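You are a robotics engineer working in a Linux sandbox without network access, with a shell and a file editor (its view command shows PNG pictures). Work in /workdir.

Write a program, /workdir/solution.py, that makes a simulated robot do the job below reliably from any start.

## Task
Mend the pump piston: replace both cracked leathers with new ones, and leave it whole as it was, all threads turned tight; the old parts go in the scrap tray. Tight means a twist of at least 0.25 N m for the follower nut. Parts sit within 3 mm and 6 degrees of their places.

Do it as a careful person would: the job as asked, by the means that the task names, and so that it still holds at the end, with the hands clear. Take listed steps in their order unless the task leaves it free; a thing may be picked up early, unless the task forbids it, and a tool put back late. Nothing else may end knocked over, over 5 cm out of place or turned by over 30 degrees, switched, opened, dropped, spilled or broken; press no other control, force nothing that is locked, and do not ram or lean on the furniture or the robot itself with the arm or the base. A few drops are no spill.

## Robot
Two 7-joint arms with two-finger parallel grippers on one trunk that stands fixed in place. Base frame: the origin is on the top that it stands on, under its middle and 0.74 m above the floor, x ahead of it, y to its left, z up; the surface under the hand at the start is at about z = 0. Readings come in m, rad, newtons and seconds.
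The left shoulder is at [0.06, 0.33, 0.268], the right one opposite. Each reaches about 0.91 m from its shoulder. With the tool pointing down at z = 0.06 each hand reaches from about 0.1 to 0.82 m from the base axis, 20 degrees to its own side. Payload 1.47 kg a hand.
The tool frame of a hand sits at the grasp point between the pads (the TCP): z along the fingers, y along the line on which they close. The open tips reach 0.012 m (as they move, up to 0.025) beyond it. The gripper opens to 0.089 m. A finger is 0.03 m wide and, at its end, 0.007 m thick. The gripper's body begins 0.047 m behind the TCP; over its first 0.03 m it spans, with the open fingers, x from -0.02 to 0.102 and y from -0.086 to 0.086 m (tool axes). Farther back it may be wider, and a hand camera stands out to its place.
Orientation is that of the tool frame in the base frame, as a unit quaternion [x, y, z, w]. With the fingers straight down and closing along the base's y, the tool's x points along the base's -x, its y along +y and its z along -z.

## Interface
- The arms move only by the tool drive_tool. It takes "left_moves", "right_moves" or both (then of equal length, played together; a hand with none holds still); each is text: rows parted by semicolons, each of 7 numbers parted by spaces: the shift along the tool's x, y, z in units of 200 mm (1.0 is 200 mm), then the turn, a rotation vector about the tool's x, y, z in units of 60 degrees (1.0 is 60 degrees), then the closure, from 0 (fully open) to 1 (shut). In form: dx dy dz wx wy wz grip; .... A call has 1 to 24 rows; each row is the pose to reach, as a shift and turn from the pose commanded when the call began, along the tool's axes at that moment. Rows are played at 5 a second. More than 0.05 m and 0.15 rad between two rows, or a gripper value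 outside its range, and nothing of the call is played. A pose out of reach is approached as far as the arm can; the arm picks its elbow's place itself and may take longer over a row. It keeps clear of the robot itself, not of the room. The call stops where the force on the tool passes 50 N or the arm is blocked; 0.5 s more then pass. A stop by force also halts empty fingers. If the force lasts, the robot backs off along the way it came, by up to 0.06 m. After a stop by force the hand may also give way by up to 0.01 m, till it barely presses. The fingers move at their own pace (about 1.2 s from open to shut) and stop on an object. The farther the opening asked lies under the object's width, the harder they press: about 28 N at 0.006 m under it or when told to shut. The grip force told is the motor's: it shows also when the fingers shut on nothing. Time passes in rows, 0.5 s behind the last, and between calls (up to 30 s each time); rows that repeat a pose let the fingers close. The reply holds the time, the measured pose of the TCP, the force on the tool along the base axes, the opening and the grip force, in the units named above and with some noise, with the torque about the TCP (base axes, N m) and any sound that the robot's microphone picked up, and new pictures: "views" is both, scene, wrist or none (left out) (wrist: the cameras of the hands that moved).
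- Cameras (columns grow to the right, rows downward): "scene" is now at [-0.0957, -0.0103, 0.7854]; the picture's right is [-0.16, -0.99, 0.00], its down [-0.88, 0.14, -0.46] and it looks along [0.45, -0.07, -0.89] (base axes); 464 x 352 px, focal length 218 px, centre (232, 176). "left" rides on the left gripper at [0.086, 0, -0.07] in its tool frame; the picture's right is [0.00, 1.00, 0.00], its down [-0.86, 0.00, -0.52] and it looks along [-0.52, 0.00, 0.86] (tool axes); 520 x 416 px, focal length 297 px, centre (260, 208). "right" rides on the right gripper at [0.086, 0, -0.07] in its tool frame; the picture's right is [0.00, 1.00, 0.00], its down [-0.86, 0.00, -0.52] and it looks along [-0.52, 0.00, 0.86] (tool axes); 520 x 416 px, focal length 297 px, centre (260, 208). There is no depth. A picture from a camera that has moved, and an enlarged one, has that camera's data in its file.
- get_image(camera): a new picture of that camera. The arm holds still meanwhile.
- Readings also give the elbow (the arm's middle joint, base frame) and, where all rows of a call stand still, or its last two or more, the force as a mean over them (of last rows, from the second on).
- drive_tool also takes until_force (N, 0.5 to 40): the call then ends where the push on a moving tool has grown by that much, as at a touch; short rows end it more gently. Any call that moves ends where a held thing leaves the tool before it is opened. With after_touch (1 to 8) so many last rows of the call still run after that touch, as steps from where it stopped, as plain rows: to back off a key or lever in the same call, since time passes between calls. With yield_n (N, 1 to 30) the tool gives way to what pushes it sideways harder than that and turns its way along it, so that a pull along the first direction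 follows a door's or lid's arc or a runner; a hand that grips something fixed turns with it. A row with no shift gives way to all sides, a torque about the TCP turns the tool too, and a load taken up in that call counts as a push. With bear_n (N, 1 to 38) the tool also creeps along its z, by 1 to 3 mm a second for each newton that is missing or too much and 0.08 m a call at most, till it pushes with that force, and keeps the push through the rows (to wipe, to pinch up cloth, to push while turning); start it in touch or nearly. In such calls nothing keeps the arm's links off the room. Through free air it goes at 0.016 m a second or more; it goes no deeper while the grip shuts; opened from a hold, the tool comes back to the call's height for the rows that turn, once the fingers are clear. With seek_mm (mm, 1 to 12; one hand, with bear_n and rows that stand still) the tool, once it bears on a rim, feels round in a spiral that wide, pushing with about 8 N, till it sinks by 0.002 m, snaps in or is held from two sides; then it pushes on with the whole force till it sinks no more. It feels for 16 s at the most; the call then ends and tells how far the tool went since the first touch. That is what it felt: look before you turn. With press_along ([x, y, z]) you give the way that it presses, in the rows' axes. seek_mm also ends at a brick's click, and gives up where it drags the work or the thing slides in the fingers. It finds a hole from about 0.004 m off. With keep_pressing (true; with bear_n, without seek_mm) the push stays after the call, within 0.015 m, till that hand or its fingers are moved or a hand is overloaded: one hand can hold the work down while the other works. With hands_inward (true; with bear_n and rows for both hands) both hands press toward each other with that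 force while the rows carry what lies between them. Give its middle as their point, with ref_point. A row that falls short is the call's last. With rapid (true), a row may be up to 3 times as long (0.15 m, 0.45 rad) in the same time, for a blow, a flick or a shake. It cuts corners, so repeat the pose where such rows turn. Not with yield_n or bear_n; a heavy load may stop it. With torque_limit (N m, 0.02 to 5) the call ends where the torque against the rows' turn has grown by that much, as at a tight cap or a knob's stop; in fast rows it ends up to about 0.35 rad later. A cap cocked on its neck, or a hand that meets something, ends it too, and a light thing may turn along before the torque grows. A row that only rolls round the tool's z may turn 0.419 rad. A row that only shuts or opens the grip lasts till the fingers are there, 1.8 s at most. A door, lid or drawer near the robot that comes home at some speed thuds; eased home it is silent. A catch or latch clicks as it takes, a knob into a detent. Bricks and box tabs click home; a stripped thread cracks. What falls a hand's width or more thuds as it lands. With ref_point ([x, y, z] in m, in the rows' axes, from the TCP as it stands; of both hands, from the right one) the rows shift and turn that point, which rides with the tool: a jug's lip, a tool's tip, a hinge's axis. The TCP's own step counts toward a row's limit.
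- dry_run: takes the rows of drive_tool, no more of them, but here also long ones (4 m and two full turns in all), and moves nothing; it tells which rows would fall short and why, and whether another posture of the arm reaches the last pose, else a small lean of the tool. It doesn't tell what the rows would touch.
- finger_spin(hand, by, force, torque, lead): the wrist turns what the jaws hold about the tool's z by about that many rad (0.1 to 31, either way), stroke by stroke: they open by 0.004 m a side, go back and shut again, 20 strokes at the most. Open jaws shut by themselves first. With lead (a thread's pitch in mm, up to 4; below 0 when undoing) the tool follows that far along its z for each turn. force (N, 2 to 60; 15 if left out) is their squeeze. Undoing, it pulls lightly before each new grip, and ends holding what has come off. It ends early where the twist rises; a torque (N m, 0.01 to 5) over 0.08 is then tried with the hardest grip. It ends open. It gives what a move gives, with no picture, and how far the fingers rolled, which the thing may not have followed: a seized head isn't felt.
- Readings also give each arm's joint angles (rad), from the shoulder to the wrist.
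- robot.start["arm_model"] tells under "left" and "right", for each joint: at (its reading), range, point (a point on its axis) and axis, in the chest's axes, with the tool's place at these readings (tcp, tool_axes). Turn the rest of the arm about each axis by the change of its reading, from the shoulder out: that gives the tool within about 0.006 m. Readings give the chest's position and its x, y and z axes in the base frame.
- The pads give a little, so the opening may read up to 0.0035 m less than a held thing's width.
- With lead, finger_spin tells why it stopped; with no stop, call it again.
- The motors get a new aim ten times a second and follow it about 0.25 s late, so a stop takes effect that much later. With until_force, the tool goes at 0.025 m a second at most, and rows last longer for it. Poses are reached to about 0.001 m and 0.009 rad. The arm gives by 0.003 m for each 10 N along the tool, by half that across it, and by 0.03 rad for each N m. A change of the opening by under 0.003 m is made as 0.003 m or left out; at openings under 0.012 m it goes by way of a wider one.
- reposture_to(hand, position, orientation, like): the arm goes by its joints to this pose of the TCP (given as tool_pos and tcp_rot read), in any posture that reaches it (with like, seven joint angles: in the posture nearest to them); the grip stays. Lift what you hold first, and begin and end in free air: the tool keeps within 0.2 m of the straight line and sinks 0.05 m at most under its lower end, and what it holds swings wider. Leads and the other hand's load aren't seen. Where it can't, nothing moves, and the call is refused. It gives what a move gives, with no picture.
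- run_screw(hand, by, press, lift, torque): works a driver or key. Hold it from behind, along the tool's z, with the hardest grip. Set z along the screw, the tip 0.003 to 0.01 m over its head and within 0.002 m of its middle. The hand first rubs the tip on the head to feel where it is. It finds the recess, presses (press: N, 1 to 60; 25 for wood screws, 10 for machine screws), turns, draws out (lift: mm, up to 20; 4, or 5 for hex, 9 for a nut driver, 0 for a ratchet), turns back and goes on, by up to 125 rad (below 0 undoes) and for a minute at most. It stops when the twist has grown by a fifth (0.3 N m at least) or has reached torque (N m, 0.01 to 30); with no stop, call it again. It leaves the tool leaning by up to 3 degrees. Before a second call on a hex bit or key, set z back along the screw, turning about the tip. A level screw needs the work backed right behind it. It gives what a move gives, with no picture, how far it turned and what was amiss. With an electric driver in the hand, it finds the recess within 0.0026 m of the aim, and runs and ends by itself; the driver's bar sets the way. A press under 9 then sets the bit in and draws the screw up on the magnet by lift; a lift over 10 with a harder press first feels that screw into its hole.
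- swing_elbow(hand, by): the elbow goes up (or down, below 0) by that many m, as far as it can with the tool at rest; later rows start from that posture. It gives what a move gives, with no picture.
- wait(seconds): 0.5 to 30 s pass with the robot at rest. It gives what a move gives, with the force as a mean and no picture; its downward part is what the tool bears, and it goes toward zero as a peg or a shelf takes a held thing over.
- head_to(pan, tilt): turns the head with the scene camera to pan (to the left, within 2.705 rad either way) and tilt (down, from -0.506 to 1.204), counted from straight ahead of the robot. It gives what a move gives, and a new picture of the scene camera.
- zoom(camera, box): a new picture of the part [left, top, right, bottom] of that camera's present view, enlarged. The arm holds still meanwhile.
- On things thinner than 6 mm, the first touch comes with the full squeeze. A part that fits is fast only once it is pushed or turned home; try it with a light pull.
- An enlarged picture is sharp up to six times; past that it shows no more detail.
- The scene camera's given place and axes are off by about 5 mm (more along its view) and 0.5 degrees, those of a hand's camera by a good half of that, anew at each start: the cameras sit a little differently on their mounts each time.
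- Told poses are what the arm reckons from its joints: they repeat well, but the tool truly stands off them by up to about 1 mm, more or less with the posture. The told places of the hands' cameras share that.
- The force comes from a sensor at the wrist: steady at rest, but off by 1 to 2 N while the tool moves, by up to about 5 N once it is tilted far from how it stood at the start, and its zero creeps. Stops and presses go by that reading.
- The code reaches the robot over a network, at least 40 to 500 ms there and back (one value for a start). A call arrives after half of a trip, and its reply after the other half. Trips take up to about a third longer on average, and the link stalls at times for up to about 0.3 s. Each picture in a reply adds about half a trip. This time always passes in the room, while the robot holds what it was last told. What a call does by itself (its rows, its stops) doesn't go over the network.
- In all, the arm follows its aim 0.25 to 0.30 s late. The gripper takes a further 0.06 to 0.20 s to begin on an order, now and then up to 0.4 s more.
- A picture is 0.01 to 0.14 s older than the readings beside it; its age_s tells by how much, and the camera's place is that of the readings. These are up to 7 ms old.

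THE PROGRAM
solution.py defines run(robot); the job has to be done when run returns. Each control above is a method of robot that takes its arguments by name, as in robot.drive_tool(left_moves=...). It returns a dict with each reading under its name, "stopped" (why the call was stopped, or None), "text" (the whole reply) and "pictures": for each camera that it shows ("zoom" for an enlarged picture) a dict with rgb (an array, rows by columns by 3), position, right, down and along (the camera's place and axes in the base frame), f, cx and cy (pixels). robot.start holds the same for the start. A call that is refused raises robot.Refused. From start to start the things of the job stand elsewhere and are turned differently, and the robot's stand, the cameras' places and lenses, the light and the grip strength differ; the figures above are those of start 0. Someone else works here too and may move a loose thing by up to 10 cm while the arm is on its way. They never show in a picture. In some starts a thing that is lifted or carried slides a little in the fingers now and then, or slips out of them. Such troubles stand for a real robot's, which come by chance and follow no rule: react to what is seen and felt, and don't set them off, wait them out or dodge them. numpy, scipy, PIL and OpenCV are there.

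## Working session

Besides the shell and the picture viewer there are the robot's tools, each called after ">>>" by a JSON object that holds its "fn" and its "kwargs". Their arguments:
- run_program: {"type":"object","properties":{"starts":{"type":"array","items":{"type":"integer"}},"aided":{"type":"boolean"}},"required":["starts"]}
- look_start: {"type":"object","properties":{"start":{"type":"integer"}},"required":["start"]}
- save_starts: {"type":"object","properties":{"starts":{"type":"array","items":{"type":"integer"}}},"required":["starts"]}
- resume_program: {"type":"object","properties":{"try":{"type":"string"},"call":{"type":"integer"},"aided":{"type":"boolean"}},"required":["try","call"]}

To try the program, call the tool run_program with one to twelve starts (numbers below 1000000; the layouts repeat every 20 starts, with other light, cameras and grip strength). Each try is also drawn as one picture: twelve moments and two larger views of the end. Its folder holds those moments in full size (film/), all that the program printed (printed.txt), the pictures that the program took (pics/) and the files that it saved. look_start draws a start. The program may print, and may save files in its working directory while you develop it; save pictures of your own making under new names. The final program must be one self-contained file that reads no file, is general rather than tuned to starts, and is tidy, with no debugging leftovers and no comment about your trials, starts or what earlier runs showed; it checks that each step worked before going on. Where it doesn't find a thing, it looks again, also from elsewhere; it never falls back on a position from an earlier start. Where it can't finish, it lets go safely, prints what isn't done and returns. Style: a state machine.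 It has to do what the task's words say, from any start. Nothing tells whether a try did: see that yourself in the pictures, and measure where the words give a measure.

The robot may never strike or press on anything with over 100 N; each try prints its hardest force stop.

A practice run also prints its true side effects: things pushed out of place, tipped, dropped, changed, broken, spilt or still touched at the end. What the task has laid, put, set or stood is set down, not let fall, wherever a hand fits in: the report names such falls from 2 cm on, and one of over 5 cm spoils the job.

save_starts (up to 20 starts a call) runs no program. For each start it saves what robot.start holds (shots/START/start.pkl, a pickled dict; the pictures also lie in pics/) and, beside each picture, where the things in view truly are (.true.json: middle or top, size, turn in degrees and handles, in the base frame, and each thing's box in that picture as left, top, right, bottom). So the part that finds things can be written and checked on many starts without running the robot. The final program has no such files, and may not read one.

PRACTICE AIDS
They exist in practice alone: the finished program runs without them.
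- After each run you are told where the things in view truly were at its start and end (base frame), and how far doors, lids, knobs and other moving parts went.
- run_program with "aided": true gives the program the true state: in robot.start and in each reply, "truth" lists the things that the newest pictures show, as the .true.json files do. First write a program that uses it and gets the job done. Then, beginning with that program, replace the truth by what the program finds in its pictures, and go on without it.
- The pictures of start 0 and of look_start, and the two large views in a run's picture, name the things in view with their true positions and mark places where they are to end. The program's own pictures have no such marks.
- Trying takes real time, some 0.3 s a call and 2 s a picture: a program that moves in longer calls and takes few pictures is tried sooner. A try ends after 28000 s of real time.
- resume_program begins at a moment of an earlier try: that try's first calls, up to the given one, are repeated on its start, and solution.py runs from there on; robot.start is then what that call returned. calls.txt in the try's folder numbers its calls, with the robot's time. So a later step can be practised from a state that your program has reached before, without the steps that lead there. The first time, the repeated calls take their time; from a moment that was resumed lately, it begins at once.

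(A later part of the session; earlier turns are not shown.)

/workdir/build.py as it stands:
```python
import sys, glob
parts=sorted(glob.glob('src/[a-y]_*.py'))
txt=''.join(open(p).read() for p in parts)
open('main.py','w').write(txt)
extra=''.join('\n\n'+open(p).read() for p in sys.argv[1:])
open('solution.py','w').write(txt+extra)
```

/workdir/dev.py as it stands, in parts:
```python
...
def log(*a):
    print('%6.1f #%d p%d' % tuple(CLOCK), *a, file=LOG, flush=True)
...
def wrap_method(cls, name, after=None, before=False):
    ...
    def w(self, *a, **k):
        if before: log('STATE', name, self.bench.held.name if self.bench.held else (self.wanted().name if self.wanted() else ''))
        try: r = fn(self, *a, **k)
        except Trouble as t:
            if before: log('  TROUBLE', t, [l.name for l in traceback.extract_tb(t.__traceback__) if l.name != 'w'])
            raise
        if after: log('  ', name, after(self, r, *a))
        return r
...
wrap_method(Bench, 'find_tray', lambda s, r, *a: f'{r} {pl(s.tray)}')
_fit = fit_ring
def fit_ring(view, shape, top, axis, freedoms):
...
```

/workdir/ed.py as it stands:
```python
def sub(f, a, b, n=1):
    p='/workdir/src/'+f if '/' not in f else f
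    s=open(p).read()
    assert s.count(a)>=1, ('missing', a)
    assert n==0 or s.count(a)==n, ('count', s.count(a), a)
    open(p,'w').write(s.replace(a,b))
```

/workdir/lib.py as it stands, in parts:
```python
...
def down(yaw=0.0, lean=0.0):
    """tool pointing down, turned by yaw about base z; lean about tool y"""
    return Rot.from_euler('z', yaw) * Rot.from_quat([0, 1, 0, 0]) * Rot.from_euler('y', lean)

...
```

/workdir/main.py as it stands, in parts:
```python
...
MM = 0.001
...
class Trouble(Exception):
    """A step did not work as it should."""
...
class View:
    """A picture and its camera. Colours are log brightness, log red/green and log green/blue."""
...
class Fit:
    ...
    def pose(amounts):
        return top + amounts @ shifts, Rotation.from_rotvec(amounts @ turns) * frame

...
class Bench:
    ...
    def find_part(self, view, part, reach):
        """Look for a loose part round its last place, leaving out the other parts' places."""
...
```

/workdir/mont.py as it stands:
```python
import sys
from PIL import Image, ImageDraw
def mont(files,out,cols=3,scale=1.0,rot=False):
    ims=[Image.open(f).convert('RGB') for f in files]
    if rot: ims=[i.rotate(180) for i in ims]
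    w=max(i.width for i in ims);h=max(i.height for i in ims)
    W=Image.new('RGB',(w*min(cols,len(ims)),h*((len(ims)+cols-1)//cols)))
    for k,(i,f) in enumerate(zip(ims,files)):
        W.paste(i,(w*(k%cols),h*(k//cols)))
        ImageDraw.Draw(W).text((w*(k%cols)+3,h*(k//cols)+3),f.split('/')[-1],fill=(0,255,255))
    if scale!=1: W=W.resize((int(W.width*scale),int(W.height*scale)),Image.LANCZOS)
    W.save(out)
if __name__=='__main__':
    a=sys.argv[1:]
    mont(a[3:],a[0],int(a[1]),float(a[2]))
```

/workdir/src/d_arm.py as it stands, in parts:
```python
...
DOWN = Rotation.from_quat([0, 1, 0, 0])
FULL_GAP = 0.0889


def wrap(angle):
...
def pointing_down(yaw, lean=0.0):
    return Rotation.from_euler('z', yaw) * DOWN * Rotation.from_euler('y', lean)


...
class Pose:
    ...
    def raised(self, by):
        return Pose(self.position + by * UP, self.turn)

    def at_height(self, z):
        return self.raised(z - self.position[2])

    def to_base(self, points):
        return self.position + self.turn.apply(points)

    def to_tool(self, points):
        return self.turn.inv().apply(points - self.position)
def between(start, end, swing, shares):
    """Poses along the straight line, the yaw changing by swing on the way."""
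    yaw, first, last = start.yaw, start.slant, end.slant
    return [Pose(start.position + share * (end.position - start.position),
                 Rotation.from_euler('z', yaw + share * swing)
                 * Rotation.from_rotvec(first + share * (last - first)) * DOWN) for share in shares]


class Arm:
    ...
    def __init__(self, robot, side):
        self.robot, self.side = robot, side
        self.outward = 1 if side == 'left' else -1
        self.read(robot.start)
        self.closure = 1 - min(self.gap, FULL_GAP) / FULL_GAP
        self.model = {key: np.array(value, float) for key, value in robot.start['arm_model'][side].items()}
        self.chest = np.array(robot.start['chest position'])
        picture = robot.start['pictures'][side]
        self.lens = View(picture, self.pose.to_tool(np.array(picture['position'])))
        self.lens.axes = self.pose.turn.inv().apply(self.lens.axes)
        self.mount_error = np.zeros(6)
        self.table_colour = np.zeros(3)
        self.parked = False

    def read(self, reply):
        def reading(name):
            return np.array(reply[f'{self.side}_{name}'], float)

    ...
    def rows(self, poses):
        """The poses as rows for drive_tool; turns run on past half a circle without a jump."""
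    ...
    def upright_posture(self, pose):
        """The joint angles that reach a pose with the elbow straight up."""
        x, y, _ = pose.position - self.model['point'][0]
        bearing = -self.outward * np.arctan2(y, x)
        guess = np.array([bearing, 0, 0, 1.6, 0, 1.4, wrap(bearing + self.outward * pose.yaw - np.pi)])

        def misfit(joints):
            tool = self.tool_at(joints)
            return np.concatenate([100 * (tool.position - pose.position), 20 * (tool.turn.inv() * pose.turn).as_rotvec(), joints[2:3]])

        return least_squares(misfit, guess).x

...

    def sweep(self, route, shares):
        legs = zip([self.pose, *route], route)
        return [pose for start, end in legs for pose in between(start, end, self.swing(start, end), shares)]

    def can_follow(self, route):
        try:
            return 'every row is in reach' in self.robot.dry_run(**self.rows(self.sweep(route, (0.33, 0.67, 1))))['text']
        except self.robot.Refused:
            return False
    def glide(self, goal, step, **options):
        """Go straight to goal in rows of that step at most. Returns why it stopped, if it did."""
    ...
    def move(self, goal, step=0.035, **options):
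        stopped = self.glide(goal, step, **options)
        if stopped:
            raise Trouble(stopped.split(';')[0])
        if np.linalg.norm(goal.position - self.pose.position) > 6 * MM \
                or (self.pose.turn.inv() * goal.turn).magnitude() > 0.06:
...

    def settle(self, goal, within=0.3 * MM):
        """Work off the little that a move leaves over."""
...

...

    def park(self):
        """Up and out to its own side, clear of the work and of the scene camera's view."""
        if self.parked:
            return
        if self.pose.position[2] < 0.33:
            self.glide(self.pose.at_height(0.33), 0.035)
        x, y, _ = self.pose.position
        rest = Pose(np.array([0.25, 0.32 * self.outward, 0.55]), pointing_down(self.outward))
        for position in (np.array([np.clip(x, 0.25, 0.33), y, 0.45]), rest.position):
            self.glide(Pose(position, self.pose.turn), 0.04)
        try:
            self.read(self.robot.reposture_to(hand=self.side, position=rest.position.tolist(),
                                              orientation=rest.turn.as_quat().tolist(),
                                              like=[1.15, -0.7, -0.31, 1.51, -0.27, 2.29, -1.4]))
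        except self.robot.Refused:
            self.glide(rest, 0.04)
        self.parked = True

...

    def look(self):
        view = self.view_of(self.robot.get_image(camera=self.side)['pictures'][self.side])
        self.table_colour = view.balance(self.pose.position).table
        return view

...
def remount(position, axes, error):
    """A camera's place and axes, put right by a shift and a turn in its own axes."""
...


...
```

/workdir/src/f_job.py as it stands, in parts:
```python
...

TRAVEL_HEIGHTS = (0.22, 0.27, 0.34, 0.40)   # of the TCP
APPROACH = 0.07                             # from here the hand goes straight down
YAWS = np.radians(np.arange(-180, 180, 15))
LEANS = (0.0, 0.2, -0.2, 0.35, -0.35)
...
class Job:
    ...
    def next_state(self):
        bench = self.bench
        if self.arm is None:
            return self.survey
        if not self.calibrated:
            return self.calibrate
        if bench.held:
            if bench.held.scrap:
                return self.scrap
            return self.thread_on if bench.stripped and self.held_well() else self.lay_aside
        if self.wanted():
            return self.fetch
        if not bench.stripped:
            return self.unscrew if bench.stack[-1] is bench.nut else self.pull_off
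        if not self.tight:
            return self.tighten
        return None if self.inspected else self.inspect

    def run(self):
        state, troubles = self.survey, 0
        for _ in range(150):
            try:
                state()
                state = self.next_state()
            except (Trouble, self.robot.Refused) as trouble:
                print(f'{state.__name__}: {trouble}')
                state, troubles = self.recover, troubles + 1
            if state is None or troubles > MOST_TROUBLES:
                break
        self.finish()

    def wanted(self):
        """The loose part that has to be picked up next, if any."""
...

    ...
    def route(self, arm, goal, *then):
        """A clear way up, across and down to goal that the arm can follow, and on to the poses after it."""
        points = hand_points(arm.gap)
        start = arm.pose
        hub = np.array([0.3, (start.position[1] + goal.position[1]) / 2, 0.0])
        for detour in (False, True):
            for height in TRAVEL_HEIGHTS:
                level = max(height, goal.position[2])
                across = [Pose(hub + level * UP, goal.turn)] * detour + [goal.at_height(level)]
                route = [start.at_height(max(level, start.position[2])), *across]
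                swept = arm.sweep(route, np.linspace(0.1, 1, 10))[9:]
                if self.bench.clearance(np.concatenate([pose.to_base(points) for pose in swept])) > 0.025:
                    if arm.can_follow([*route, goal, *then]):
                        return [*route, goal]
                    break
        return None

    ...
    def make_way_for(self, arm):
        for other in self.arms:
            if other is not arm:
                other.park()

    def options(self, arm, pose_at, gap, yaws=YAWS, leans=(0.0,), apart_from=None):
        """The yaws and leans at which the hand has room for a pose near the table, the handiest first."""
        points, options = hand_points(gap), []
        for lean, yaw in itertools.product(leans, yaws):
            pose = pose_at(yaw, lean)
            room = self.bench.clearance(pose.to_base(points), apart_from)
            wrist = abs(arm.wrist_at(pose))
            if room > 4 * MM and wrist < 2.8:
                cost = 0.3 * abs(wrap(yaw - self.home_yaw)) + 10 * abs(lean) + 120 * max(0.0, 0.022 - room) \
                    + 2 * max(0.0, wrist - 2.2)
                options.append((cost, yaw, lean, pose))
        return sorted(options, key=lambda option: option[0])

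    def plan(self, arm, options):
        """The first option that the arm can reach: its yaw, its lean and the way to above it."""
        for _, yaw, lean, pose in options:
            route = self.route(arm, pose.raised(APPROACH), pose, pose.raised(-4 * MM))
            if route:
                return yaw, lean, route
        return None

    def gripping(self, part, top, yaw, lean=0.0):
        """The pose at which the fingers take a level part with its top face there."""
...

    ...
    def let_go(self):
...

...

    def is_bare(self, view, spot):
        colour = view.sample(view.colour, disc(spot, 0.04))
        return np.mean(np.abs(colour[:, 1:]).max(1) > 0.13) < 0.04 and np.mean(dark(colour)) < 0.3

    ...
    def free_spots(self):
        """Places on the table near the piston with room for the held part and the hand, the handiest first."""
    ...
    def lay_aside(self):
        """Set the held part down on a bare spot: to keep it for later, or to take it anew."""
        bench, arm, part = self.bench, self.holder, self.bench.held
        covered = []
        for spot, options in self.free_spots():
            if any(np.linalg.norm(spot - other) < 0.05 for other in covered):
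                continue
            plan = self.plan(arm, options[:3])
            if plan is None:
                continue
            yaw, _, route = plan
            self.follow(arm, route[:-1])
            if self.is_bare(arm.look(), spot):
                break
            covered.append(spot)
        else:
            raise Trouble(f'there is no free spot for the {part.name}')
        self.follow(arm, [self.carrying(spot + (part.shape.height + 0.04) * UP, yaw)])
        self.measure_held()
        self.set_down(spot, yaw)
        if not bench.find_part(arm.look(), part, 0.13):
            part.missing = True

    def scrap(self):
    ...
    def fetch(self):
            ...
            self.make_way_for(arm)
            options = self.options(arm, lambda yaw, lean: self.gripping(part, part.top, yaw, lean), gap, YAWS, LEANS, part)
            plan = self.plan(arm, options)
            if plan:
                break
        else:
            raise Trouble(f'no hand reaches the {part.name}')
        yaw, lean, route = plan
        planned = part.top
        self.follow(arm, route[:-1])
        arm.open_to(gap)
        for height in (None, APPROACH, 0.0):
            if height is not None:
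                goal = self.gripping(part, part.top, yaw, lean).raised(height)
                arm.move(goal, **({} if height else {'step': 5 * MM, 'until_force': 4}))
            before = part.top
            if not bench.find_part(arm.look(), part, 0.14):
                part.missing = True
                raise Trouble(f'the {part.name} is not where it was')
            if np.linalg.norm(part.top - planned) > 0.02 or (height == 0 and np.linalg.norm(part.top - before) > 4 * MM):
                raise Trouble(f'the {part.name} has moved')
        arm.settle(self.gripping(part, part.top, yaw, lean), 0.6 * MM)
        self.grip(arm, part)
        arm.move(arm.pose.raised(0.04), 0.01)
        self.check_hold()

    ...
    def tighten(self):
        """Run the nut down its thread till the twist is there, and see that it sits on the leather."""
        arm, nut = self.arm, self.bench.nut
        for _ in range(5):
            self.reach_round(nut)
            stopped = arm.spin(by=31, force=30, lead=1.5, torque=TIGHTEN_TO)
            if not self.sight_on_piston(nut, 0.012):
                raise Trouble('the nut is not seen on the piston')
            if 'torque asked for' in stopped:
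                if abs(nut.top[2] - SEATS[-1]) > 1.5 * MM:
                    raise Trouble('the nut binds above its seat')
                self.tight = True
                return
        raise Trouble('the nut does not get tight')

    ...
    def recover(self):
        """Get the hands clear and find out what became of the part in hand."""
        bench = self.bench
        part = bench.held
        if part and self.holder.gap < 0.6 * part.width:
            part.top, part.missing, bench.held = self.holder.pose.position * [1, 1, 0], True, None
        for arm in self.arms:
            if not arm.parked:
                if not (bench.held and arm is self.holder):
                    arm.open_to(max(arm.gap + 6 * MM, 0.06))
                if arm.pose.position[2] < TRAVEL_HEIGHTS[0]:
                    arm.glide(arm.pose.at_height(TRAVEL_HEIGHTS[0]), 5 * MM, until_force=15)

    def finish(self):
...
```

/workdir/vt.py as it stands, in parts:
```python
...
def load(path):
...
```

```bash
cd /workdir && cat runs/019_start17/printed.txt | cut -c1-260; cat runs/018_start3/printed.txt; cat runs/018_start18/printed.txt; python3 - <<'E'
import pickle
s=pickle.load(open('shots/17/start.pkl','rb'))
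import numpy as np
np.set_printoptions(precision=4,suppress=True)
for side in ('left','right'):
    m=s['arm_model'][side]
    for k,v in m.items(): print(side,k,np.array(v))
E
```

```text
[0.0, 1.0, 0.0, 0.0] [0.479, 0.878, -0.001, 0.0]
 right [ 0.25 -0.32  0.55] -57 [ 1.13 -0.73 -0.35  1.55 -0.3   2.27 -1.48] ideal [ 0.06 -0.61  0.    1.57 -0.    2.17 -2.09]
rep t=19.3 right [ 0.25 -0.05  0.36] -90 [ 0.95 -0.46  0.02  2.1   0.01  1.5  -0.61] ideal [ 0.98 -0.46  0.    2.1  -0.    1.5  -0.6 ]
  reach right [0.24, -0.27, 0.028] 0.0  -180:OK -150:OK -120:OK -90:OK -60:OK -30:OK 0:OK 30:OK 60:body+ 90:OK 120:OK 150:OK
  reach right [0.24, -0.345, 0.028] 0.0  -180:OK -150:OK -120:OK -90:OK -60:OK -30:OK 0:body 30:OK 60:OK 90:OK 120:OK 150:OK
  reach right [0.35, 0.13, 0.024] 0.0  -180:OK -150:OK -120:OK -90:OK -60:OK -30:OK 0:OK 30:OK 60:OK 90:OK 120:OK 150:OK
  reach right [0.11, 0.0, 0.024] 0.0  -180:OK -150:OK -120:OK -90:body -60:OK -30:OK 0:body 30:OK 60:OK 90:body 120:OK 150:OK
  reach right [0.1, 0.02, 0.024] 0.0  -180:OK -150:OK -120:OK -90:body -60:body -30:OK 0:body 30:body 60:OK 90:body 120:body 150:OK
  reach right [0.072, 0.189, 0.024] 0  -180:arm -150:arm -120:arm -90:arm -60:arm -30:arm+ 0:arm 30:arm 60:body+ 90:OK 120:OK 150:OK
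  reach right [0.072, 0.189, 0.024] 0.2  -180:arm -150:arm+ -120:OK -90:arm -60:arm -30:arm+ 0:arm 30:arm 60:body 90:arm 120:arm 150:arm
  reach right [0.072, 0.189, 0.024] -0.2  -180:arm -150:arm -120:arm -90:arm -60:arm -30:arm 0:arm 30:arm+ 60:body+ 90:OK 120:OK 150:OK
mv None right [ 0.24 -0.3   0.3 ] -90 [ 0.76 -1.16 -0.31  2.59 -0.28  1.69 -0.97] ideal [ 0.16 -1.08  0.    2.6   0.    1.61 -1.41]
mv None right [0.35 0.15 0.3 ] -20 [ 1.21  0.3  -0.23  1.46  0.07  1.39 -1.81] ideal [ 1.03  0.29  0.    1.46  0.    1.39 -1.77]
mv None right [0.2  0.09 0.3 ] -180 [ 1.5  -0.13 -0.23  1.97 -0.03  1.3   1.27] ideal [ 1.25 -0.12  0.    1.97  0.    1.3   1.25]
mv None right [0.2  0.09 0.3 ] 20 [ 1.66 -0.13 -0.38  1.97 -0.05  1.3  -2.2 ] ideal [ 1.25 -0.12  0.    1.97 -0.    1.29 -2.24]
mv None right [0.2  0.09 0.3 ] -90 [ 1.56 -0.13 -0.29  1.97 -0.04  1.29 -0.29] ideal [ 1.25 -0.13 -0.    1.97 -0.    1.29 -0.32]
mv None right [ 0.25 -0.05  0.3 ] -90 [ 1.46 -0.53 -0.38  2.29 -0.19  1.35 -0.41] ideal [ 0.98 -0.48  0.    2.29 -0.    1.33 -0.59]
swing right [ 0.25 -0.05  0.3 ] -90 [ 1.24 -0.49 -0.21  2.29 -0.1   1.34 -0.5 ] ideal [ 0.98 -0.48 -0.    2.29 -0.    1.33 -0.59]
 right [ 0.25 -0.32  0.55] -57 [ 1.13 -0.73 -0.35  1.55 -0.3   2.27 -1.47] ideal [ 0.05 -0.61  0.    1.58  0.    2.17 -2.09]
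rep t=78.9 left [0.25 0.2  0.36] 90 [ 0.6  -0.83  0.    2.33 -0.    1.65 -0.97] ideal [ 0.61 -0.83 -0.    2.33 -0.    1.65 -0.97]
  reach left [0.072, 0.189, 0.024] 0  -180:body -150:body -120:body -90:body -60:body -30:jnt+ 0:body 30:body 60:jnt+ 90:jnt+ 120:jnt+ 150:jnt+
  reach left [0.072, 0.189, 0.024] 0.2  -180:body -150:jnt+ -120:OK -90:body -60:body -30:OK 0:body 30:body 60:body 90:body 120:body 150:body
  reach left [0.072, 0.189, 0.024] -0.2  -180:body -150:body -120:body -90:body -60:body -30:body 0:body 30:body+ 60:OK 90:OK 120:OK 150:body+
  reach left [0.072, 0.189, 0.024] 0.35  -180:body -150:OK -120:OK -90:body+ -60:OK -30:OK 0:body 30:body 60:body 90:body 120:body 150:body
  reach left [0.072, 0.189, 0.024] -0.35  -180:body -150:body -120:body -90:body -60:body -30:body 0:body 30:OK 60:OK 90:OK 120:OK 150:OK
  reach left [0.3, 0.1, 0.024] 0.0  -180:OK -150:OK -120:jnt+ -90:OK -60:OK -30:OK 0:OK 30:OK 60:OK 90:OK 120:OK 150:OK
thread_on: stopped in row 4 (right hand): the held thing left the tool
The piston is mended and the nut is tight.
fetch: the spacer has moved
fetch: the spacer has moved
The piston is mended and the nut is tight.
left at [-0.9741 -0.5885  0.454   2.0408  0.2478  1.6394  2.571 ]
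left range [[-3.0543  3.0543]
 [-2.0246  2.0595]
 [-3.0543  3.0543]
 [-0.0524  3.1591]
 [-3.0543  3.0543]
 [-1.6581  3.1067]
 [-3.0543  3.0543]]
left point [[ 0.06    0.33    0.    ]
 [ 0.06    0.33    0.    ]
 [-0.0314  0.1955  0.2437]
 [ 0.0097  0.215   0.2699]
 [ 0.303   0.3811  0.3682]
 [ 0.303   0.3811  0.3682]
 [ 0.367   0.4221  0.2712]]
left axis [[ 0.      0.     -1.    ]
 [-0.8272  0.5619  0.    ]
 [ 0.3119  0.4592 -0.8318]
 [-0.5385  0.8067  0.2434]
 [-0.8392 -0.5396 -0.068 ]
 [-0.5408  0.8412 -0.0013]
 [-0.0002  0.0014  1.    ]]
left slides [False False False False False False False]
left tcp [0.367  0.4219 0.1214]
left tool_axes [[-1.     -0.0007 -0.0002]
 [-0.0007  1.     -0.0014]
 [ 0.0002 -0.0014 -1.    ]]
right at [ 0.7501  0.0847  0.11    1.5609 -0.0092  1.497  -2.2811]
right range [[-3.0543  3.0543]
 [-2.0246  2.0595]
 [-3.0543  3.0543]
 [-0.0524  3.1591]
 [-3.0543  3.0543]
 [-1.6581  3.1067]
 [-3.0543  3.0543]]
right point [[ 0.06   -0.33    0.    ]
 [ 0.06   -0.33    0.    ]
 [ 0.0781 -0.3131  0.292 ]
 [ 0.1122 -0.2735  0.2876]
 [ 0.3393 -0.0107  0.3395]
 [ 0.3393 -0.0107  0.3395]
 [ 0.3888  0.0469  0.2425]]
right axis [[ 0.      0.      1.    ]
 [-0.6817  0.7316  0.    ]
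 [ 0.0618  0.0576  0.9964]
 [-0.7576  0.6527  0.0093]
 [ 0.6504  0.756  -0.0741]
 [-0.758   0.6522  0.0001]
 [-0.0003 -0.0002 -1.    ]]
right slides [False False False False False False False]
right tcp [0.3888 0.0469 0.0927]
right tool_axes [[-1.      0.0002  0.0003]
 [ 0.0002  1.     -0.0002]
 [-0.0003 -0.0002 -1.    ]]
```

```bash
cd /workdir && grep -v "fit s" runs/018_start17/log.txt | grep -v crept | grep -v "dry:" | sed -n 56,90p | cut -c1-220; sed -n 188,204p runs/018_start17/calls.txt | cut -c1-200; cat ed.py pk.py
```

```text
 384.8 #161 p33    find_part spacer True [0.2369 0.3035 0.027 ]
 392.8 #167 p33 STATE thread_on spacer
 398.9 #172 p34    measure_held [-1.3608  0.3132  3.1745] tilt 0.4 base [0.1795 0.0889 0.1852] gap 0.0428 F [ 0.6  0.2 -1.1]
 409.3 #179 p35    measure_held [-1.3566  0.3225  3.7242] tilt 0.2 base [0.1793 0.0895 0.1304] gap 0.0428 F [ 0.1  0.3 -1.4]
 413.5 #182 p36    sight_on_piston True [0.1794 0.0904 0.1302]
 413.5 #182 p36 STATE fetch upper new leather
 413.5 #191 p36    plan right yaw -15 lean 0.0 via [[0.179, 0.091, 0.22], [0.081, 0.181, 0.22], [0.081, 0.181, 0.095]]
 422.0 #195 p37    find_part upper new leather True [0.0719 0.1894 0.016 ]
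 424.4 #197 p38    find_part upper new leather True [0.0715 0.1895 0.016 ]
 427.9 #198 p38   TROUBLE the right arm fell short of its goal ['fetch', 'move']
 427.9 #198 p38 STATE recover upper new leather
 434.2 #201 p38 STATE fetch upper new leather
 434.2 #379 p38    plan None
 485.6 #424 p38    plan left yaw -120 lean 0.2 via [[0.25, 0.32, 0.55], [0.069, 0.186, 0.22], [0.069, 0.186, 0.098]]
 504.3 #428 p39    find_part upper new leather True [0.072  0.1846 0.016 ]
 506.7 #430 p40    find_part upper new leather True [0.0718 0.1846 0.016 ]
 511.0 #432 p41    find_part upper new leather True [0.0717 0.1842 0.016 ]
 514.9 #434 p41 STATE lay_aside upper new leather
 514.9 #440 p41    plan None
 514.9 #446 p41    plan None
 514.9 #452 p41    plan None
 514.9 #458 p41    plan None
 514.9 #464 p41    plan None
 514.9 #470 p41    plan None
 514.9 #476 p41    plan None
 514.9 #482 p41    plan None
 514.9 #488 p41    plan None
 514.9 #494 p41    plan None
 514.9 #500 p41    plan None
 514.9 #506 p41    plan None
 514.9 #512 p41    plan None
 514.9 #518 p41    plan None
 514.9 #524 p41    plan None
 514.9 #530 p41    plan None
 514.9 #536 p41    plan None
188 415.4 s dry_run
189 415.6 s dry_run
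190 415.9 s dry_run
191 416.1 s dry_run
192 417.0 s drive_tool
193 420.4 s drive_tool
194 422.0 s drive_tool
195 422.2 s get_image
196 424.4 s drive_tool
197 424.6 s get_image
198 427.9 s drive_tool
199 429.3 s drive_tool
200 433.3 s drive_tool
201 434.2 s drive_tool
202 434.5 s dry_run
203 434.7 s dry_run
204 435.0 s dry_run
def sub(f, a, b, n=1):
    p='/workdir/src/'+f if '/' not in f else f
    s=open(p).read()
    assert s.count(a)>=1, ('missing', a)
    assert n==0 or s.count(a)==n, ('count', s.count(a), a)
    open(p,'w').write(s.replace(a,b))
import sys, glob
from mont import mont
def pic(run,k):
    fs=sorted(f for f in glob.glob(f'runs/{run}/pics/*.png') if '/000_' not in f)
    return fs[k-1]
if __name__=='__main__':
    fs=[]; run=None
    for a in sys.argv[3:]:
        if 'start' in a: run=a
        else: fs.append(pic(run,int(a)))
    mont(fs,'pics/m.png',int(sys.argv[1]),float(sys.argv[2]))
```

```bash
cd /workdir && cp -r src src_v1 && python3 - <<'E'
from ed import sub
# ---- arm
sub('d_arm.py','''    def at_height(self, z):
        return self.raised(z - self.position[2])
''','''    def at_height(self, z):
        return self.raised(z - self.position[2])

    def is_near(self, other, distance, angle):
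        return np.linalg.norm(self.position - other.position) < distance \\
            and (self.turn.inv() * other.turn).magnitude() < angle
''')
sub('d_arm.py','''FULL_GAP = 0.0889
''','''FULL_GAP = 0.0889
TRAVEL_HEIGHTS = (0.22, 0.27, 0.34, 0.40)   # of the TCP
''')
sub('f_job.py','''TRAVEL_HEIGHTS = (0.22, 0.27, 0.34, 0.40)   # of the TCP
APPROACH = 0.07                             # from here the hand goes straight down
''','''APPROACH = 0.07         # from this height over its goal the hand goes straight down
LEEWAY = 6 * MM         # a goal has to be in reach this far to each side
''')
sub('d_arm.py','''        self.parked = False

    def read(self, reply):''','''        self.parked = False
        self.overhead = self.pose       # where the hand last was at a travelling height
        self.missed = []                # goals that it fell short of

    def read(self, reply):''')
sub('d_arm.py','''        self.parked = False
        return self.read(''','''        self.parked = False
        if self.pose.position[2] > TRAVEL_HEIGHTS[0] - 5 * MM:
            self.overhead = self.pose
        return self.read(''')
sub('d_arm.py','''        """The joint angles that reach a pose with the elbow straight up."""''','''        """The joint angles that reach a pose with the elbow in the upright plane through hand and shoulder."""''')
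sub('d_arm.py','''            return np.concatenate([100 * (tool.position - pose.position), 20 * (tool.turn.inv() * pose.turn).as_rotvec(), joints[2:3]])
''','''            return [*100 * (tool.position - pose.position), *20 * (tool.turn.inv() * pose.turn).as_rotvec(), joints[2]]
''')
sub('d_arm.py','''    def sweep(self, route, shares):
        legs = zip([self.pose, *route], route)
        return [pose for start, end in legs for pose in between(start, end, self.swing(start, end), shares)]

    def can_follow(self, route):
        try:
            return 'every row is in reach' in self.robot.dry_run(**self.rows(self.sweep(route, (0.33, 0.67, 1))))['text']
''','''    def sweep(self, start, route, stride):
        """Poses along a route, a stride apart at most; 1 rad of yaw counts as 0.1 m."""
        poses = []
        for first, last in zip([start, *route], route):
            swing = self.swing(first, last)
            count = 1 + int(max(np.linalg.norm(last.position - first.position), 0.1 * abs(swing)) / stride)
            poses += between(first, last, swing, np.arange(1, count + 1) / count)
        return poses

    def can_follow(self, route):
        try:
            return 'every row is in reach' in self.robot.dry_run(**self.rows(self.sweep(self.pose, route, 0.18)))['text']
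''')
sub('d_arm.py','''        if np.linalg.norm(goal.position - self.pose.position) > 6 * MM \\
                or (self.pose.turn.inv() * goal.turn).magnitude() > 0.06:
            raise''','''        if not self.pose.is_near(goal, 6 * MM, 0.06):
            self.missed.append(goal)
            raise''')
s=open('src/d_arm.py').read()
a=s.index('    def park(self):'); b=s.index('    def look(self):')
s=s[:a]+'''    def draw_back(self):
        """Gently up to a travelling height: straight up, or else the way that the hand came down."""
        for goal in (self.pose.at_height(TRAVEL_HEIGHTS[0]), self.overhead):
            if self.pose.position[2] < TRAVEL_HEIGHTS[0] - 5 * MM:
                self.glide(goal, 5 * MM, until_force=15)

    def climb(self):
        """Up to where the arm has free air all round."""
        if self.pose.position[2] < 0.33:
            self.glide(self.pose.at_height(0.33), 0.035)
        x, y, z = self.pose.position
        self.glide(Pose(np.array([np.clip(x, 0.25, 0.33), y, max(z, 0.40)]), self.pose.turn), 0.04)

    def reposture(self, goal):
        try:
            self.read(self.robot.reposture_to(hand=self.side, position=goal.position.tolist(),
                                              orientation=goal.turn.as_quat().tolist(),
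                                              like=self.upright_posture(goal).tolist()))
        except self.robot.Refused:
            self.glide(goal, 0.04)

    def straighten(self, beyond):
        """Bring the elbow upright if the upper arm has rolled beyond that angle, as it does when the wrist turns much."""
        if abs(self.joints[2]) > beyond:
            self.climb()
            self.reposture(Pose(self.pose.position, pointing_down(1.6 * self.outward)))

    def park(self):
        """Up and out to its own side, clear of the work and of the scene camera's view."""
        if not self.parked:
            rest = Pose(np.array([0.25, 0.32 * self.outward, 0.55]), pointing_down(self.outward))
            self.climb()
            self.glide(Pose(rest.position, self.pose.turn), 0.04)
            self.reposture(rest)
            self.parked = True

    def view_of(self, picture):
        """A picture of the hand's camera, placed by the tool's reading and the camera's learnt mount."""
        view = View(picture)
        self.pose = Pose(self.pose.position, Rotation.from_matrix(view.axes.T @ self.lens.axes))
        position, axes = remount(self.lens.position, self.lens.axes, self.mount_error)
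        view.position, view.axes = self.pose.to_base(position), self.pose.turn.apply(axes)
        return view

'''+s[b:]
open('src/d_arm.py','w').write(s)

# ---- job
sub('f_job.py','''                state()
                state = self.next_state()
''','''                state = state() or self.next_state()
''')
sub('f_job.py','''                swept = arm.sweep(route, np.linspace(0.1, 1, 10))[9:]
''','''                swept = arm.sweep(route[0], route[1:], 0.025)
''')
sub('f_job.py','''            if np.linalg.norm(pose.position - arm.pose.position) > 3 * MM \\
                    or (arm.pose.turn.inv() * pose.turn).magnitude() > 0.02:
''','''            if not arm.pose.is_near(pose, 3 * MM, 0.02):
''')
sub('f_job.py','''            if other is not arm:
                other.park()
''','''            if other is not arm:
                other.park()
        if arm and not self.bench.held:
            arm.straighten(0.9)
''')
sub('f_job.py','''                    + 2 * max(0.0, wrist - 2.2)
''','''                    + 2 * max(0.0, wrist - 2.2) + 3 * sum(pose.is_near(goal, 0.25, 0.4) for goal in arm.missed)
''')
sub('f_job.py','''            route = self.route(arm, pose.raised(APPROACH), pose, pose.raised(-4 * MM))
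''','''            square = [Pose(pose.position + LEEWAY * np.array([x, y, -0.7]), pose.turn)
                      for x, y in ((1, 1), (1, -1), (-1, -1), (-1, 1))]
            route = self.route(arm, pose.raised(APPROACH), *square, pose, pose.at_height(TRAVEL_HEIGHTS[0]))
''')
sub('f_job.py','''        for spot, options in self.free_spots():
''','''        for spot, options in self.free_spots()[:20]:
''')
sub('f_job.py','''        for height in (None, APPROACH, 0.0):
            if height is not None:
                goal = self.gripping(part, part.top, yaw, lean).raised(height)
                arm.move(goal, **({} if height else {'step': 5 * MM, 'until_force': 4}))
            before = part.top
            if not bench.find_part(arm.look(), part, 0.14):
                part.missing = True
                raise Trouble(f'the {part.name} is not where it was')
            if np.linalg.norm(part.top - planned) > 0.02 or (height == 0 and np.linalg.norm(part.top - before) > 4 * MM):
                raise Trouble(f'the {part.name} has moved')
        arm.settle(''','''        if self.sight_loose(arm, part) > LEEWAY:
            return self.fetch
        for height, pace in ((APPROACH, {}), (0.0, {'step': 5 * MM, 'until_force': 4})):
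            arm.move(self.gripping(part, part.top, yaw, lean).raised(height), **pace)
            if self.sight_loose(arm, part) > 5 * MM:
                raise Trouble(f'the {part.name} has moved')
        arm.settle(''')
sub('f_job.py','''        planned = part.top
''','')
sub('f_job.py','''    def is_bare(self''','''    def sight_loose(self, arm, part):
        """Look at a part on the table. Returns how far it lies from where it was thought to be."""
        before = part.top
        if not self.bench.find_part(arm.look(), part, 0.14):
            part.missing = True
            raise Trouble(f'the {part.name} is not where it was')
        return np.linalg.norm(part.top - before)

    def is_bare(self''')
sub('f_job.py','''        if not bench.find_part(arm.look(), part, 0.13):
            part.missing = True
''','''        self.sight_loose(arm, part)
''')
sub('f_job.py','''                if arm.pose.position[2] < TRAVEL_HEIGHTS[0]:
                    arm.glide(arm.pose.at_height(TRAVEL_HEIGHTS[0]), 5 * MM, until_force=15)
''','''                arm.draw_back()
                arm.straighten(0.9)
''')
sub('f_job.py','''        bench = self.bench
        self.make_way_for(None)
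        undone''','''        """Set down what is still in hand, take the hands away and say how things stand."""
        bench = self.bench
        if bench.held:
            self.holder.glide(self.holder.pose.at_height(0.0), 5 * MM, until_force=4)
            self.let_go()
            self.holder.draw_back()
        self.make_way_for(None)
        undone''')
sub('f_job.py','''                    raise Trouble('the nut binds above its seat')
''','''                    print('The nut binds above its seat and is set on anew.')
                    return self.unscrew
''')
E
python3 - <<'E'
s=open('/workdir/dev.py').read()
s=s.replace("""if self.wanted() else ''))""","""if self.wanted() else ''), np.round(self.arm.joints, 1) if self.arm else '')""")
s=s.replace("""_fit = fit_ring""","""wrap_method(Arm, 'reposture', lambda s, r, *a: f'{s.side} {np.round(s.joints, 1)}')
_fit = fit_ring""")
open('/workdir/dev.py','w').write(s)
E
cat > lg.sh <<'E'
#!/bin/bash
# brief log of a run: lg.sh 021_start17 [pattern]
grep -E "${2:-STATE|TROUBLE|END|Error|Traceback|left the tool|sound|reposture|plan}" runs/$1/log.txt | cut -c1-${3:-170}
E
chmod +x lg.sh; python3 build.py dev.py && python3 -c "import solution" && rm -f log.txt
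```

```text
(no output)
```

>>> {"fn": "run_program", "kwargs": {"starts": [17,37,34,26]}}

```text
start 17: the program ran to its end; ended at 703 s after 1219 calls; force stops 0; side effects: none; picture: runs/021_start17/film.png
truly, at the start (base frame, m): new leather middle [0.072, 0.189, 0.008], turned 151.0 degrees; new leather middle [0.27, 0.202, 0.008], turned 142.0 degrees; follower nut middle [0.18, 0.09, 0.143], turned -90.0 degrees; cracked leather middle [0.18, 0.09, 0.096], turned -90.0 degrees; cracked leather middle [0.18, 0.09, 0.127], turned -90.0 degrees; scrap tray top [0.19, -0.16, 0.004], turned -93.0 degrees; leaflet middle [0.506, -0.041, 0.133], turned -85.0 degrees
truly, at the end (base frame, m): spacer ring middle [0.237, 0.304, 0.014], turned -89.0 degrees; new leather middle [0.073, 0.188, 0.008], turned 151.0 degrees; new leather middle [0.27, 0.202, 0.008], turned 142.0 degrees; follower nut middle [0.319, 0.011, 0.008], turned -167.0 degrees; cracked leather middle [0.189, -0.194, 0.012], turned -58.0 degrees; cracked leather middle [0.192, -0.121, 0.012], turned -88.0 degrees; scrap tray top [0.19, -0.16, 0.004], turned -93.0 degrees
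lay_aside: there is no free spot for the lower new leather
lay_aside: there is no free spot for the lower new leather
lay_aside: there is no free spot for the lower new leather
lay_aside: there is no free spot for the lower new leather
lay_aside: there is no free spot for the lower new leather
lay_aside: there is no free spot for the lower new leather
lay_aside: there is no free spot for the lower new leather
lay_aside: there is no free spot for the lower new leather
lay_aside: there is no free spot for the lower new leather
lay_aside: there is no free spot for the lower new leather
lay_aside: there is no free spot for the lower new leather
lay_aside: there is no free spot for the lower new leather
lay_aside: there is no free spot for the lower new leather
lay_aside: there is no free spot for the lower new leather
lay_aside: there is no free spot for the lower new leather
Not done: the lower new leather is not on the piston; the spacer is not on the piston; the upper new leather is not on the piston; the follower nut is not on the piston; the nut is not turned tight.

start 37: the program ran to its end; ended at 466 s after 1063 calls; force stops 0; side effects: none; picture: runs/021_start37/film.png
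truly, at the start (base frame, m): new leather middle [0.072, 0.189, 0.008], turned 151.0 degrees; new leather middle [0.27, 0.202, 0.008], turned 142.0 degrees; follower nut middle [0.18, 0.09, 0.143], turned -90.0 degrees; cracked leather middle [0.18, 0.09, 0.096], turned -90.0 degrees; cracked leather middle [0.18, 0.09, 0.127], turned -90.0 degrees; scrap tray top [0.19, -0.16, 0.004], turned -93.0 degrees; leaflet middle [0.506, -0.041, 0.133], turned -85.0 degrees
truly, at the end (base frame, m): spacer ring middle [0.237, 0.303, 0.014], turned -88.0 degrees; new leather middle [0.076, 0.188, 0.008], turned 151.0 degrees; new leather middle [0.27, 0.202, 0.008], turned 142.0 degrees; follower nut middle [0.319, 0.01, 0.008], turned 67.0 degrees; cracked leather middle [0.189, -0.194, 0.012], turned -88.0 degrees; cracked leather middle [0.192, -0.124, 0.012], turned -88.0 degrees; scrap tray top [0.19, -0.16, 0.004], turned -93.0 degrees
lay_aside: there is no free spot for the lower new leather
lay_aside: there is no free spot for the lower new leather
lay_aside: there is no free spot for the lower new leather
lay_aside: there is no free spot for the lower new leather
lay_aside: there is no free spot for the lower new leather
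lay_aside: there is no free spot for the lower new leather
lay_aside: there is no free spot for the lower new leather
lay_aside: there is no free spot for the lower new leather
lay_aside: there is no free spot for the lower new leather
lay_aside: there is no free spot for the lower new leather
lay_aside: there is no free spot for the lower new leather
lay_aside: there is no free spot for the lower new leather
lay_aside: there is no free spot for the lower new leather
lay_aside: there is no free spot for the lower new leather
lay_aside: there is no free spot for the lower new leather
Not done: the lower new leather is not on the piston; the spacer is not on the piston; the upper new leather is not on the piston; the follower nut is not on the piston; the nut is not turned tight.

start 34: the program ran to its end; ended at 629 s after 277 calls; force stops 0; side effects: none; picture: runs/021_start34/film.png
truly, at the start (base frame, m): spacer ring middle [0.28, -0.11, 0.117], turned -90.0 degrees; new leather middle [0.11, -0.002, 0.008], turned -5.0 degrees; new leather middle [0.266, 0.233, 0.008], turned 69.0 degrees; follower nut middle [0.28, -0.11, 0.143], turned -90.0 degrees; cracked leather middle [0.28, -0.11, 0.096], turned -90.0 degrees; cracked leather middle [0.28, -0.11, 0.127], turned -90.0 degrees; scrap tray top [0.29, -0.36, 0.004], turned -93.0 degrees; leaflet middle [0.554, -0.045, 0.133], turned -95.0 degrees; scrap tray middle [0.29, -0.36, 0.014], turned -93.0 degrees
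truly, at the end (base frame, m): spacer ring middle [0.28, -0.109, 0.117], turned -90.0 degrees; new leather middle [0.28, -0.11, 0.127], turned 24.0 degrees; new leather middle [0.28, -0.11, 0.096], turned 66.0 degrees; follower nut middle [0.28, -0.11, 0.143], turned 43.0 degrees; cracked leather middle [0.289, -0.394, 0.012], turned -88.0 degrees; cracked leather middle [0.292, -0.321, 0.012], turned -89.0 degrees; scrap tray top [0.29, -0.36, 0.004], turned -93.0 degrees
fetch: the lower new leather has moved
The piston is mended and the nut is tight.

start 26: the program ran to its end; ended at 596 s after 309 calls; force stops 0; side effects: none; picture: runs/021_start26/film.png
truly, at the start (base frame, m): spacer ring middle [0.332, 0.149, 0.117], turned -135.0 degrees; new leather middle [0.265, 0.078, 0.008], turned -149.0 degrees; new leather middle [0.436, 0.227, 0.008], turned 92.0 degrees; follower nut middle [0.332, 0.149, 0.143], turned -135.0 degrees; cracked leather middle [0.332, 0.149, 0.096], turned -135.0 degrees; cracked leather middle [0.332, 0.149, 0.127], turned -135.0 degrees; scrap tray top [0.163, -0.035, 0.004], turned -138.0 degrees; leaflet middle [0.583, 0.033, 0.133], turned -129.0 degrees
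truly, at the end (base frame, m): spacer ring middle [0.332, 0.148, 0.117], turned -134.0 degrees; new leather middle [0.332, 0.149, 0.127], turned 75.0 degrees; new leather middle [0.333, 0.149, 0.096], turned 106.0 degrees; follower nut middle [0.332, 0.149, 0.143], turned 130.0 degrees; cracked leather middle [0.138, -0.057, 0.012], turned -179.0 degrees; cracked leather middle [0.191, -0.009, 0.012], turned -179.0 degrees; scrap tray top [0.163, -0.035, 0.004], turned -138.0 degrees
The piston is mended and the nut is tight.
```

```bash
cd /workdir && ./lg.sh 021_start17 "STATE|TROUBLE|reposture|plan [rl]" | head -44; grep -n "STATE fetch lower" -A12 runs/021_start17/log.txt | cut -c1-250 | head -30; grep "dry:" runs/021_start17/log.txt | sed -E 's/.*\(row [0-9]+: //' | cut -c1-40 | sort | uniq -c | sort -rn | head
```

```text
   0.0 #0 p0 STATE survey  
   6.2 #3 p0    reposture right [ 0.1 -0.6 -0.   1.6 -0.   2.2 -2.1]
  15.8 #6 p0    reposture left [ 0.1 -0.6 -0.   1.6 -0.   2.2 -2.1]
  17.2 #9 p2 STATE calibrate  [ 0.1 -0.6 -0.   1.6 -0.   2.2 -2.1]
  43.2 #24 p7 STATE unscrew  [-0.3 -0.7  1.4  2.2  0.7  1.2 -0.8]
  50.4 #27 p7    reposture right [ 1.  -0.   0.1  1.6  0.   1.6 -0.4]
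 238.5 #52 p10 STATE lay_aside follower nut [ 0.7 -0.1  0.5  2.2  0.1  1.1 -2.8]
 238.5 #53 p10    plan right yaw -90 lean 0.0 via [[0.18, 0.09, 0.221], [0.318, 0.011, 0.22], [0.318, 0.011, 0.096]]
 254.9 #62 p13 STATE pull_off  [ 0.4  0.1  0.5  2.4 -0.1  0.7 -0.6]
 272.0 #73 p14 STATE scrap upper cracked leather [ 0.6 -0.1  0.7  2.2  0.1  1.1 -0.3]
 272.0 #74 p14    plan right yaw -90 lean 0.0 via [[0.181, 0.091, 0.22], [0.198, -0.132, 0.22], [0.198, -0.132, 0.099]]
 275.3 #77 p15    plan right yaw -90 lean 0.0 via [[0.196, -0.132, 0.22], [0.192, -0.122, 0.22], [0.192, -0.122, 0.099]]
 287.9 #85 p17 STATE pull_off  [ 0.7 -0.6  0.4  3.   0.3  0.8 -0.8]
 307.9 #99 p18 STATE lay_aside spacer [ 0.6 -0.1  0.7  2.2  0.1  1.1 -0.3]
 307.9 #100 p18    plan right yaw -90 lean 0.0 via [[0.18, 0.09, 0.22], [0.237, 0.304, 0.22], [0.237, 0.304, 0.101]]
 322.4 #109 p21 STATE pull_off  [ 0.9  0.9  0.6  1.3 -0.5  1.2 -0. ]
 344.1 #121 p22 STATE scrap lower cracked leather [ 0.6 -0.1  0.7  2.2  0.1  1.1 -0.3]
 344.1 #130 p22    plan right yaw -60 lean 0.0 via [[0.18, 0.09, 0.22], [0.188, -0.193, 0.22], [0.188, -0.193, 0.099]]
 362.6 #138 p24 STATE fetch lower new leather [ 1.6 -1.4 -1.   3.1 -1.   1.5 -0.5]
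 369.3 #141 p24    reposture right [ 0.6 -0.8  0.   2.2  0.   1.7 -0.9]
 409.1 #286 p24    reposture right [ 0.1 -0.6 -0.   1.6 -0.   2.2 -2.1]
 409.1 #327 p24    plan left yaw -45 lean 0.2 via [[0.25, 0.32, 0.55], [0.084, 0.177, 0.22], [0.084, 0.177, 0.098]]
 425.3 #330 p25 STATE fetch lower new leather [ 0.1 -0.6 -0.   1.6 -0.   2.2 -2.1]
 435.3 #334 p25    reposture left [ 0.1 -0.6 -0.   1.6 -0.   2.2 -2.1]
 435.3 #537 p25    plan left yaw -120 lean 0.2 via [[0.25, 0.32, 0.55], [0.073, 0.184, 0.22], [0.073, 0.184, 0.098]]
 504.5 #548 p28 STATE lay_aside lower new leather [ 0.1 -0.6 -0.   1.6 -0.   2.2 -2.1]
 504.5 #592 p28   TROUBLE there is no free spot for the lower new leather ['lay_aside']
 504.5 #592 p28 STATE recover lower new leather [ 0.1 -0.6 -0.   1.6 -0.   2.2 -2.1]
 522.9 #594 p28 STATE lay_aside lower new leather [ 0.1 -0.6 -0.   1.6 -0.   2.2 -2.1]
 522.9 #638 p28   TROUBLE there is no free spot for the lower new leather ['lay_aside']
 522.9 #638 p28 STATE recover lower new leather [ 0.1 -0.6 -0.   1.6 -0.   2.2 -2.1]
 522.9 #638 p28 STATE lay_aside lower new leather [ 0.1 -0.6 -0.   1.6 -0.   2.2 -2.1]
 522.9 #682 p28   TROUBLE there is no free spot for the lower new leather ['lay_aside']
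 522.9 #682 p28 STATE recover lower new leather [ 0.1 -0.6 -0.   1.6 -0.   2.2 -2.1]
 522.9 #682 p28 STATE lay_aside lower new leather [ 0.1 -0.6 -0.   1.6 -0.   2.2 -2.1]
 522.9 #726 p28   TROUBLE there is no free spot for the lower new leather ['lay_aside']
 522.9 #726 p28 STATE recover lower new leather [ 0.1 -0.6 -0.   1.6 -0.   2.2 -2.1]
 522.9 #726 p28 STATE lay_aside lower new leather [ 0.1 -0.6 -0.   1.6 -0.   2.2 -2.1]
 522.9 #770 p28   TROUBLE there is no free spot for the lower new leather ['lay_aside']
 522.9 #770 p28 STATE recover lower new leather [ 0.1 -0.6 -0.   1.6 -0.   2.2 -2.1]
 522.9 #770 p28 STATE lay_aside lower new leather [ 0.1 -0.6 -0.   1.6 -0.   2.2 -2.1]
 522.9 #814 p28   TROUBLE there is no free spot for the lower new leather ['lay_aside']
 522.9 #814 p28 STATE recover lower new leather [ 0.1 -0.6 -0.   1.6 -0.   2.2 -2.1]
 522.9 #814 p28 STATE lay_aside lower new leather [ 0.1 -0.6 -0.   1.6 -0.   2.2 -2.1]
70: 362.6 #138 p24 STATE fetch lower new leather [ 1.6 -1.4 -1.   3.1 -1.   1.5 -0.5]
71- 369.3 #141 p24    reposture right [ 0.6 -0.8  0.   2.2  0.   1.7 -0.9]
72- 369.3 #142 p24     dry: right hand would fall short: row 4, 5, 6, 7, 8, 9, 10, 11, 12 (row 4: the arm would meet the other arm; short by 0.068 m and 0.052 rad; no clear postu
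73- 369.3 #143 p24     dry: right hand would fall short: row 5, 6, 7, 8, 9, 10, 11, 12, 13 (row 5: the arm would meet the other arm; short by 0.069 m and 0.0 rad; no clear postur
74- 369.3 #144 p24     dry: right hand would fall short: row 4, 5, 6, 7, 8, 9, 10, 11, 12 (row 4: the arm would meet the other arm; short by 0.078 m and 0.105 rad; no clear postu
75- 369.3 #145 p24     dry: right hand would fall short: row 5, 6, 7, 8, 9, 10, 11, 12, 13 (row 5: the arm would meet the other arm; short by 0.082 m and 0.0 rad; no clear postur
76- 369.3 #146 p24     dry: right hand would fall short: row 4, 5, 6, 7, 8, 9, 10, 11, 12 (row 4: the arm would meet the other arm; short by 0.078 m and 0.14 rad; no clear postur
77- 369.3 #147 p24     dry: right hand would fall short: row 5, 6, 7, 8, 9, 10, 11, 12, 13 (row 5: the arm would meet the other arm; short by 0.084 m and 0.0 rad; no clear postur
78- 369.3 #148 p24     dry: right hand would fall short: row 4, 5, 6, 7, 8, 9, 10, 11, 12 (row 4: the arm would meet the other arm; short by 0.074 m and 0.175 rad; no clear postu
79- 369.3 #149 p24     dry: right hand would fall short: row 5, 6, 7, 8, 9, 10, 11, 12, 13 (row 5: the arm would meet the other arm; short by 0.078 m and 0.0 rad; no clear postur
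80- 369.3 #150 p24     dry: right hand would fall short: row 4, 5, 6, 7, 8, 9, 10, 11, 12 (row 4: the arm would meet the other arm; short by 0.039 m and 0.035 rad; no clear postu
81- 369.3 #151 p24     dry: right hand would fall short: row 5, 6, 7, 8, 9, 10, 11, 12, 13 (row 5: the arm would meet the other arm; short by 0.051 m and 0.0 rad; no clear postur
82- 369.3 #152 p24     dry: right hand would fall short: row 4, 5, 6, 7, 8, 9, 10, 11, 12 (row 4: the arm would meet the other arm; short by 0.05 m and 0.157 rad; no clear postur
--
259: 425.3 #330 p25 STATE fetch lower new leather [ 0.1 -0.6 -0.   1.6 -0.   2.2 -2.1]
260- 435.3 #334 p25    reposture left [ 0.1 -0.6 -0.   1.6 -0.   2.2 -2.1]
261- 435.3 #335 p25     dry: right hand would fall short: row 5, 6, 7, 8, 9, 10, 11, 12, 13 (row 5: the arm would meet the robot's body; short by 0.079 m and 0.07 rad; no clear po
262- 435.3 #336 p25     dry: right hand would fall short: row 6, 7, 8, 9, 10, 11, 12, 13, 14 (row 6: the arm would meet the other arm; short by 0.061 m and 0.0 rad; no clear postu
263- 435.3 #337 p25     dry: right hand would fall short: row 5, 6, 7, 8, 9, 10, 11, 12, 13 (row 5: the arm would meet the other arm; short by 0.038 m and 0.052 rad; no clear post
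264- 435.3 #338 p25     dry: right hand would fall short: row 6, 7, 8, 9, 10, 11, 12, 13, 14 (row 6: the arm would meet the other arm; short by 0.041 m and 0.0 rad; no clear postu
265- 435.3 #339 p25     dry: right hand would fall short: row 5, 6, 7, 8, 9, 10, 11, 12, 13 (row 5: the arm would meet the other arm; short by 0.086 m and 0.035 rad; no clear post
266- 435.3 #340 p25     dry: right hand would fall short: row 6, 7, 8, 9, 10, 11, 12, 13, 14 (row 6: the arm would meet the other arm; short by 0.083 m and 0.0 rad; no clear postu
267- 435.3 #341 p25     dry: right hand would fall short: row 5, 6, 7, 8, 9, 10, 11, 12, 13 (row 5: the arm would meet the other arm; short by 0.043 m and 0.07 rad; no clear postu
268- 435.3 #342 p25     dry: right hand would fall short: row 6, 7, 8, 9, 10, 11, 12, 13, 14 (row 6: the arm would meet the other arm; short by 0.053 m and 0.0 rad; no clear postu
269- 435.3 #343 p25     dry: right hand would fall short: row 5, 6, 7, 8, 9, 10, 11, 12, 13 (row 5: the arm would meet the other arm; short by 0.087 m and 0.0 rad; no clear postur
270- 435.3 #344 p25     dry: right hand would fall short: row 6, 7, 8, 9, 10, 11, 12, 13, 14 (row 6: the arm would meet the other arm; short by 0.094 m and 0.0 rad; no clear postu
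271- 435.3 #345 p25     dry: right hand would fall short: row 5, 6, 7, 8, 9, 10, 11, 12, 13 (row 5: the arm would meet the other arm; short by 0.06 m and 0.14 rad; no clear postur
    540 joint 1, 7 at its end (1 is at the shoul
    268 the arm would meet the other arm; short 
    139 the arm would meet the robot's body; sho
     59 joint 2, 7 at its end (1 is at the shoul
     30 joint 1, 2, 7 at its end (1 is at the sh
     16 joint 2, 4 at its end (1 is at the shoul
```

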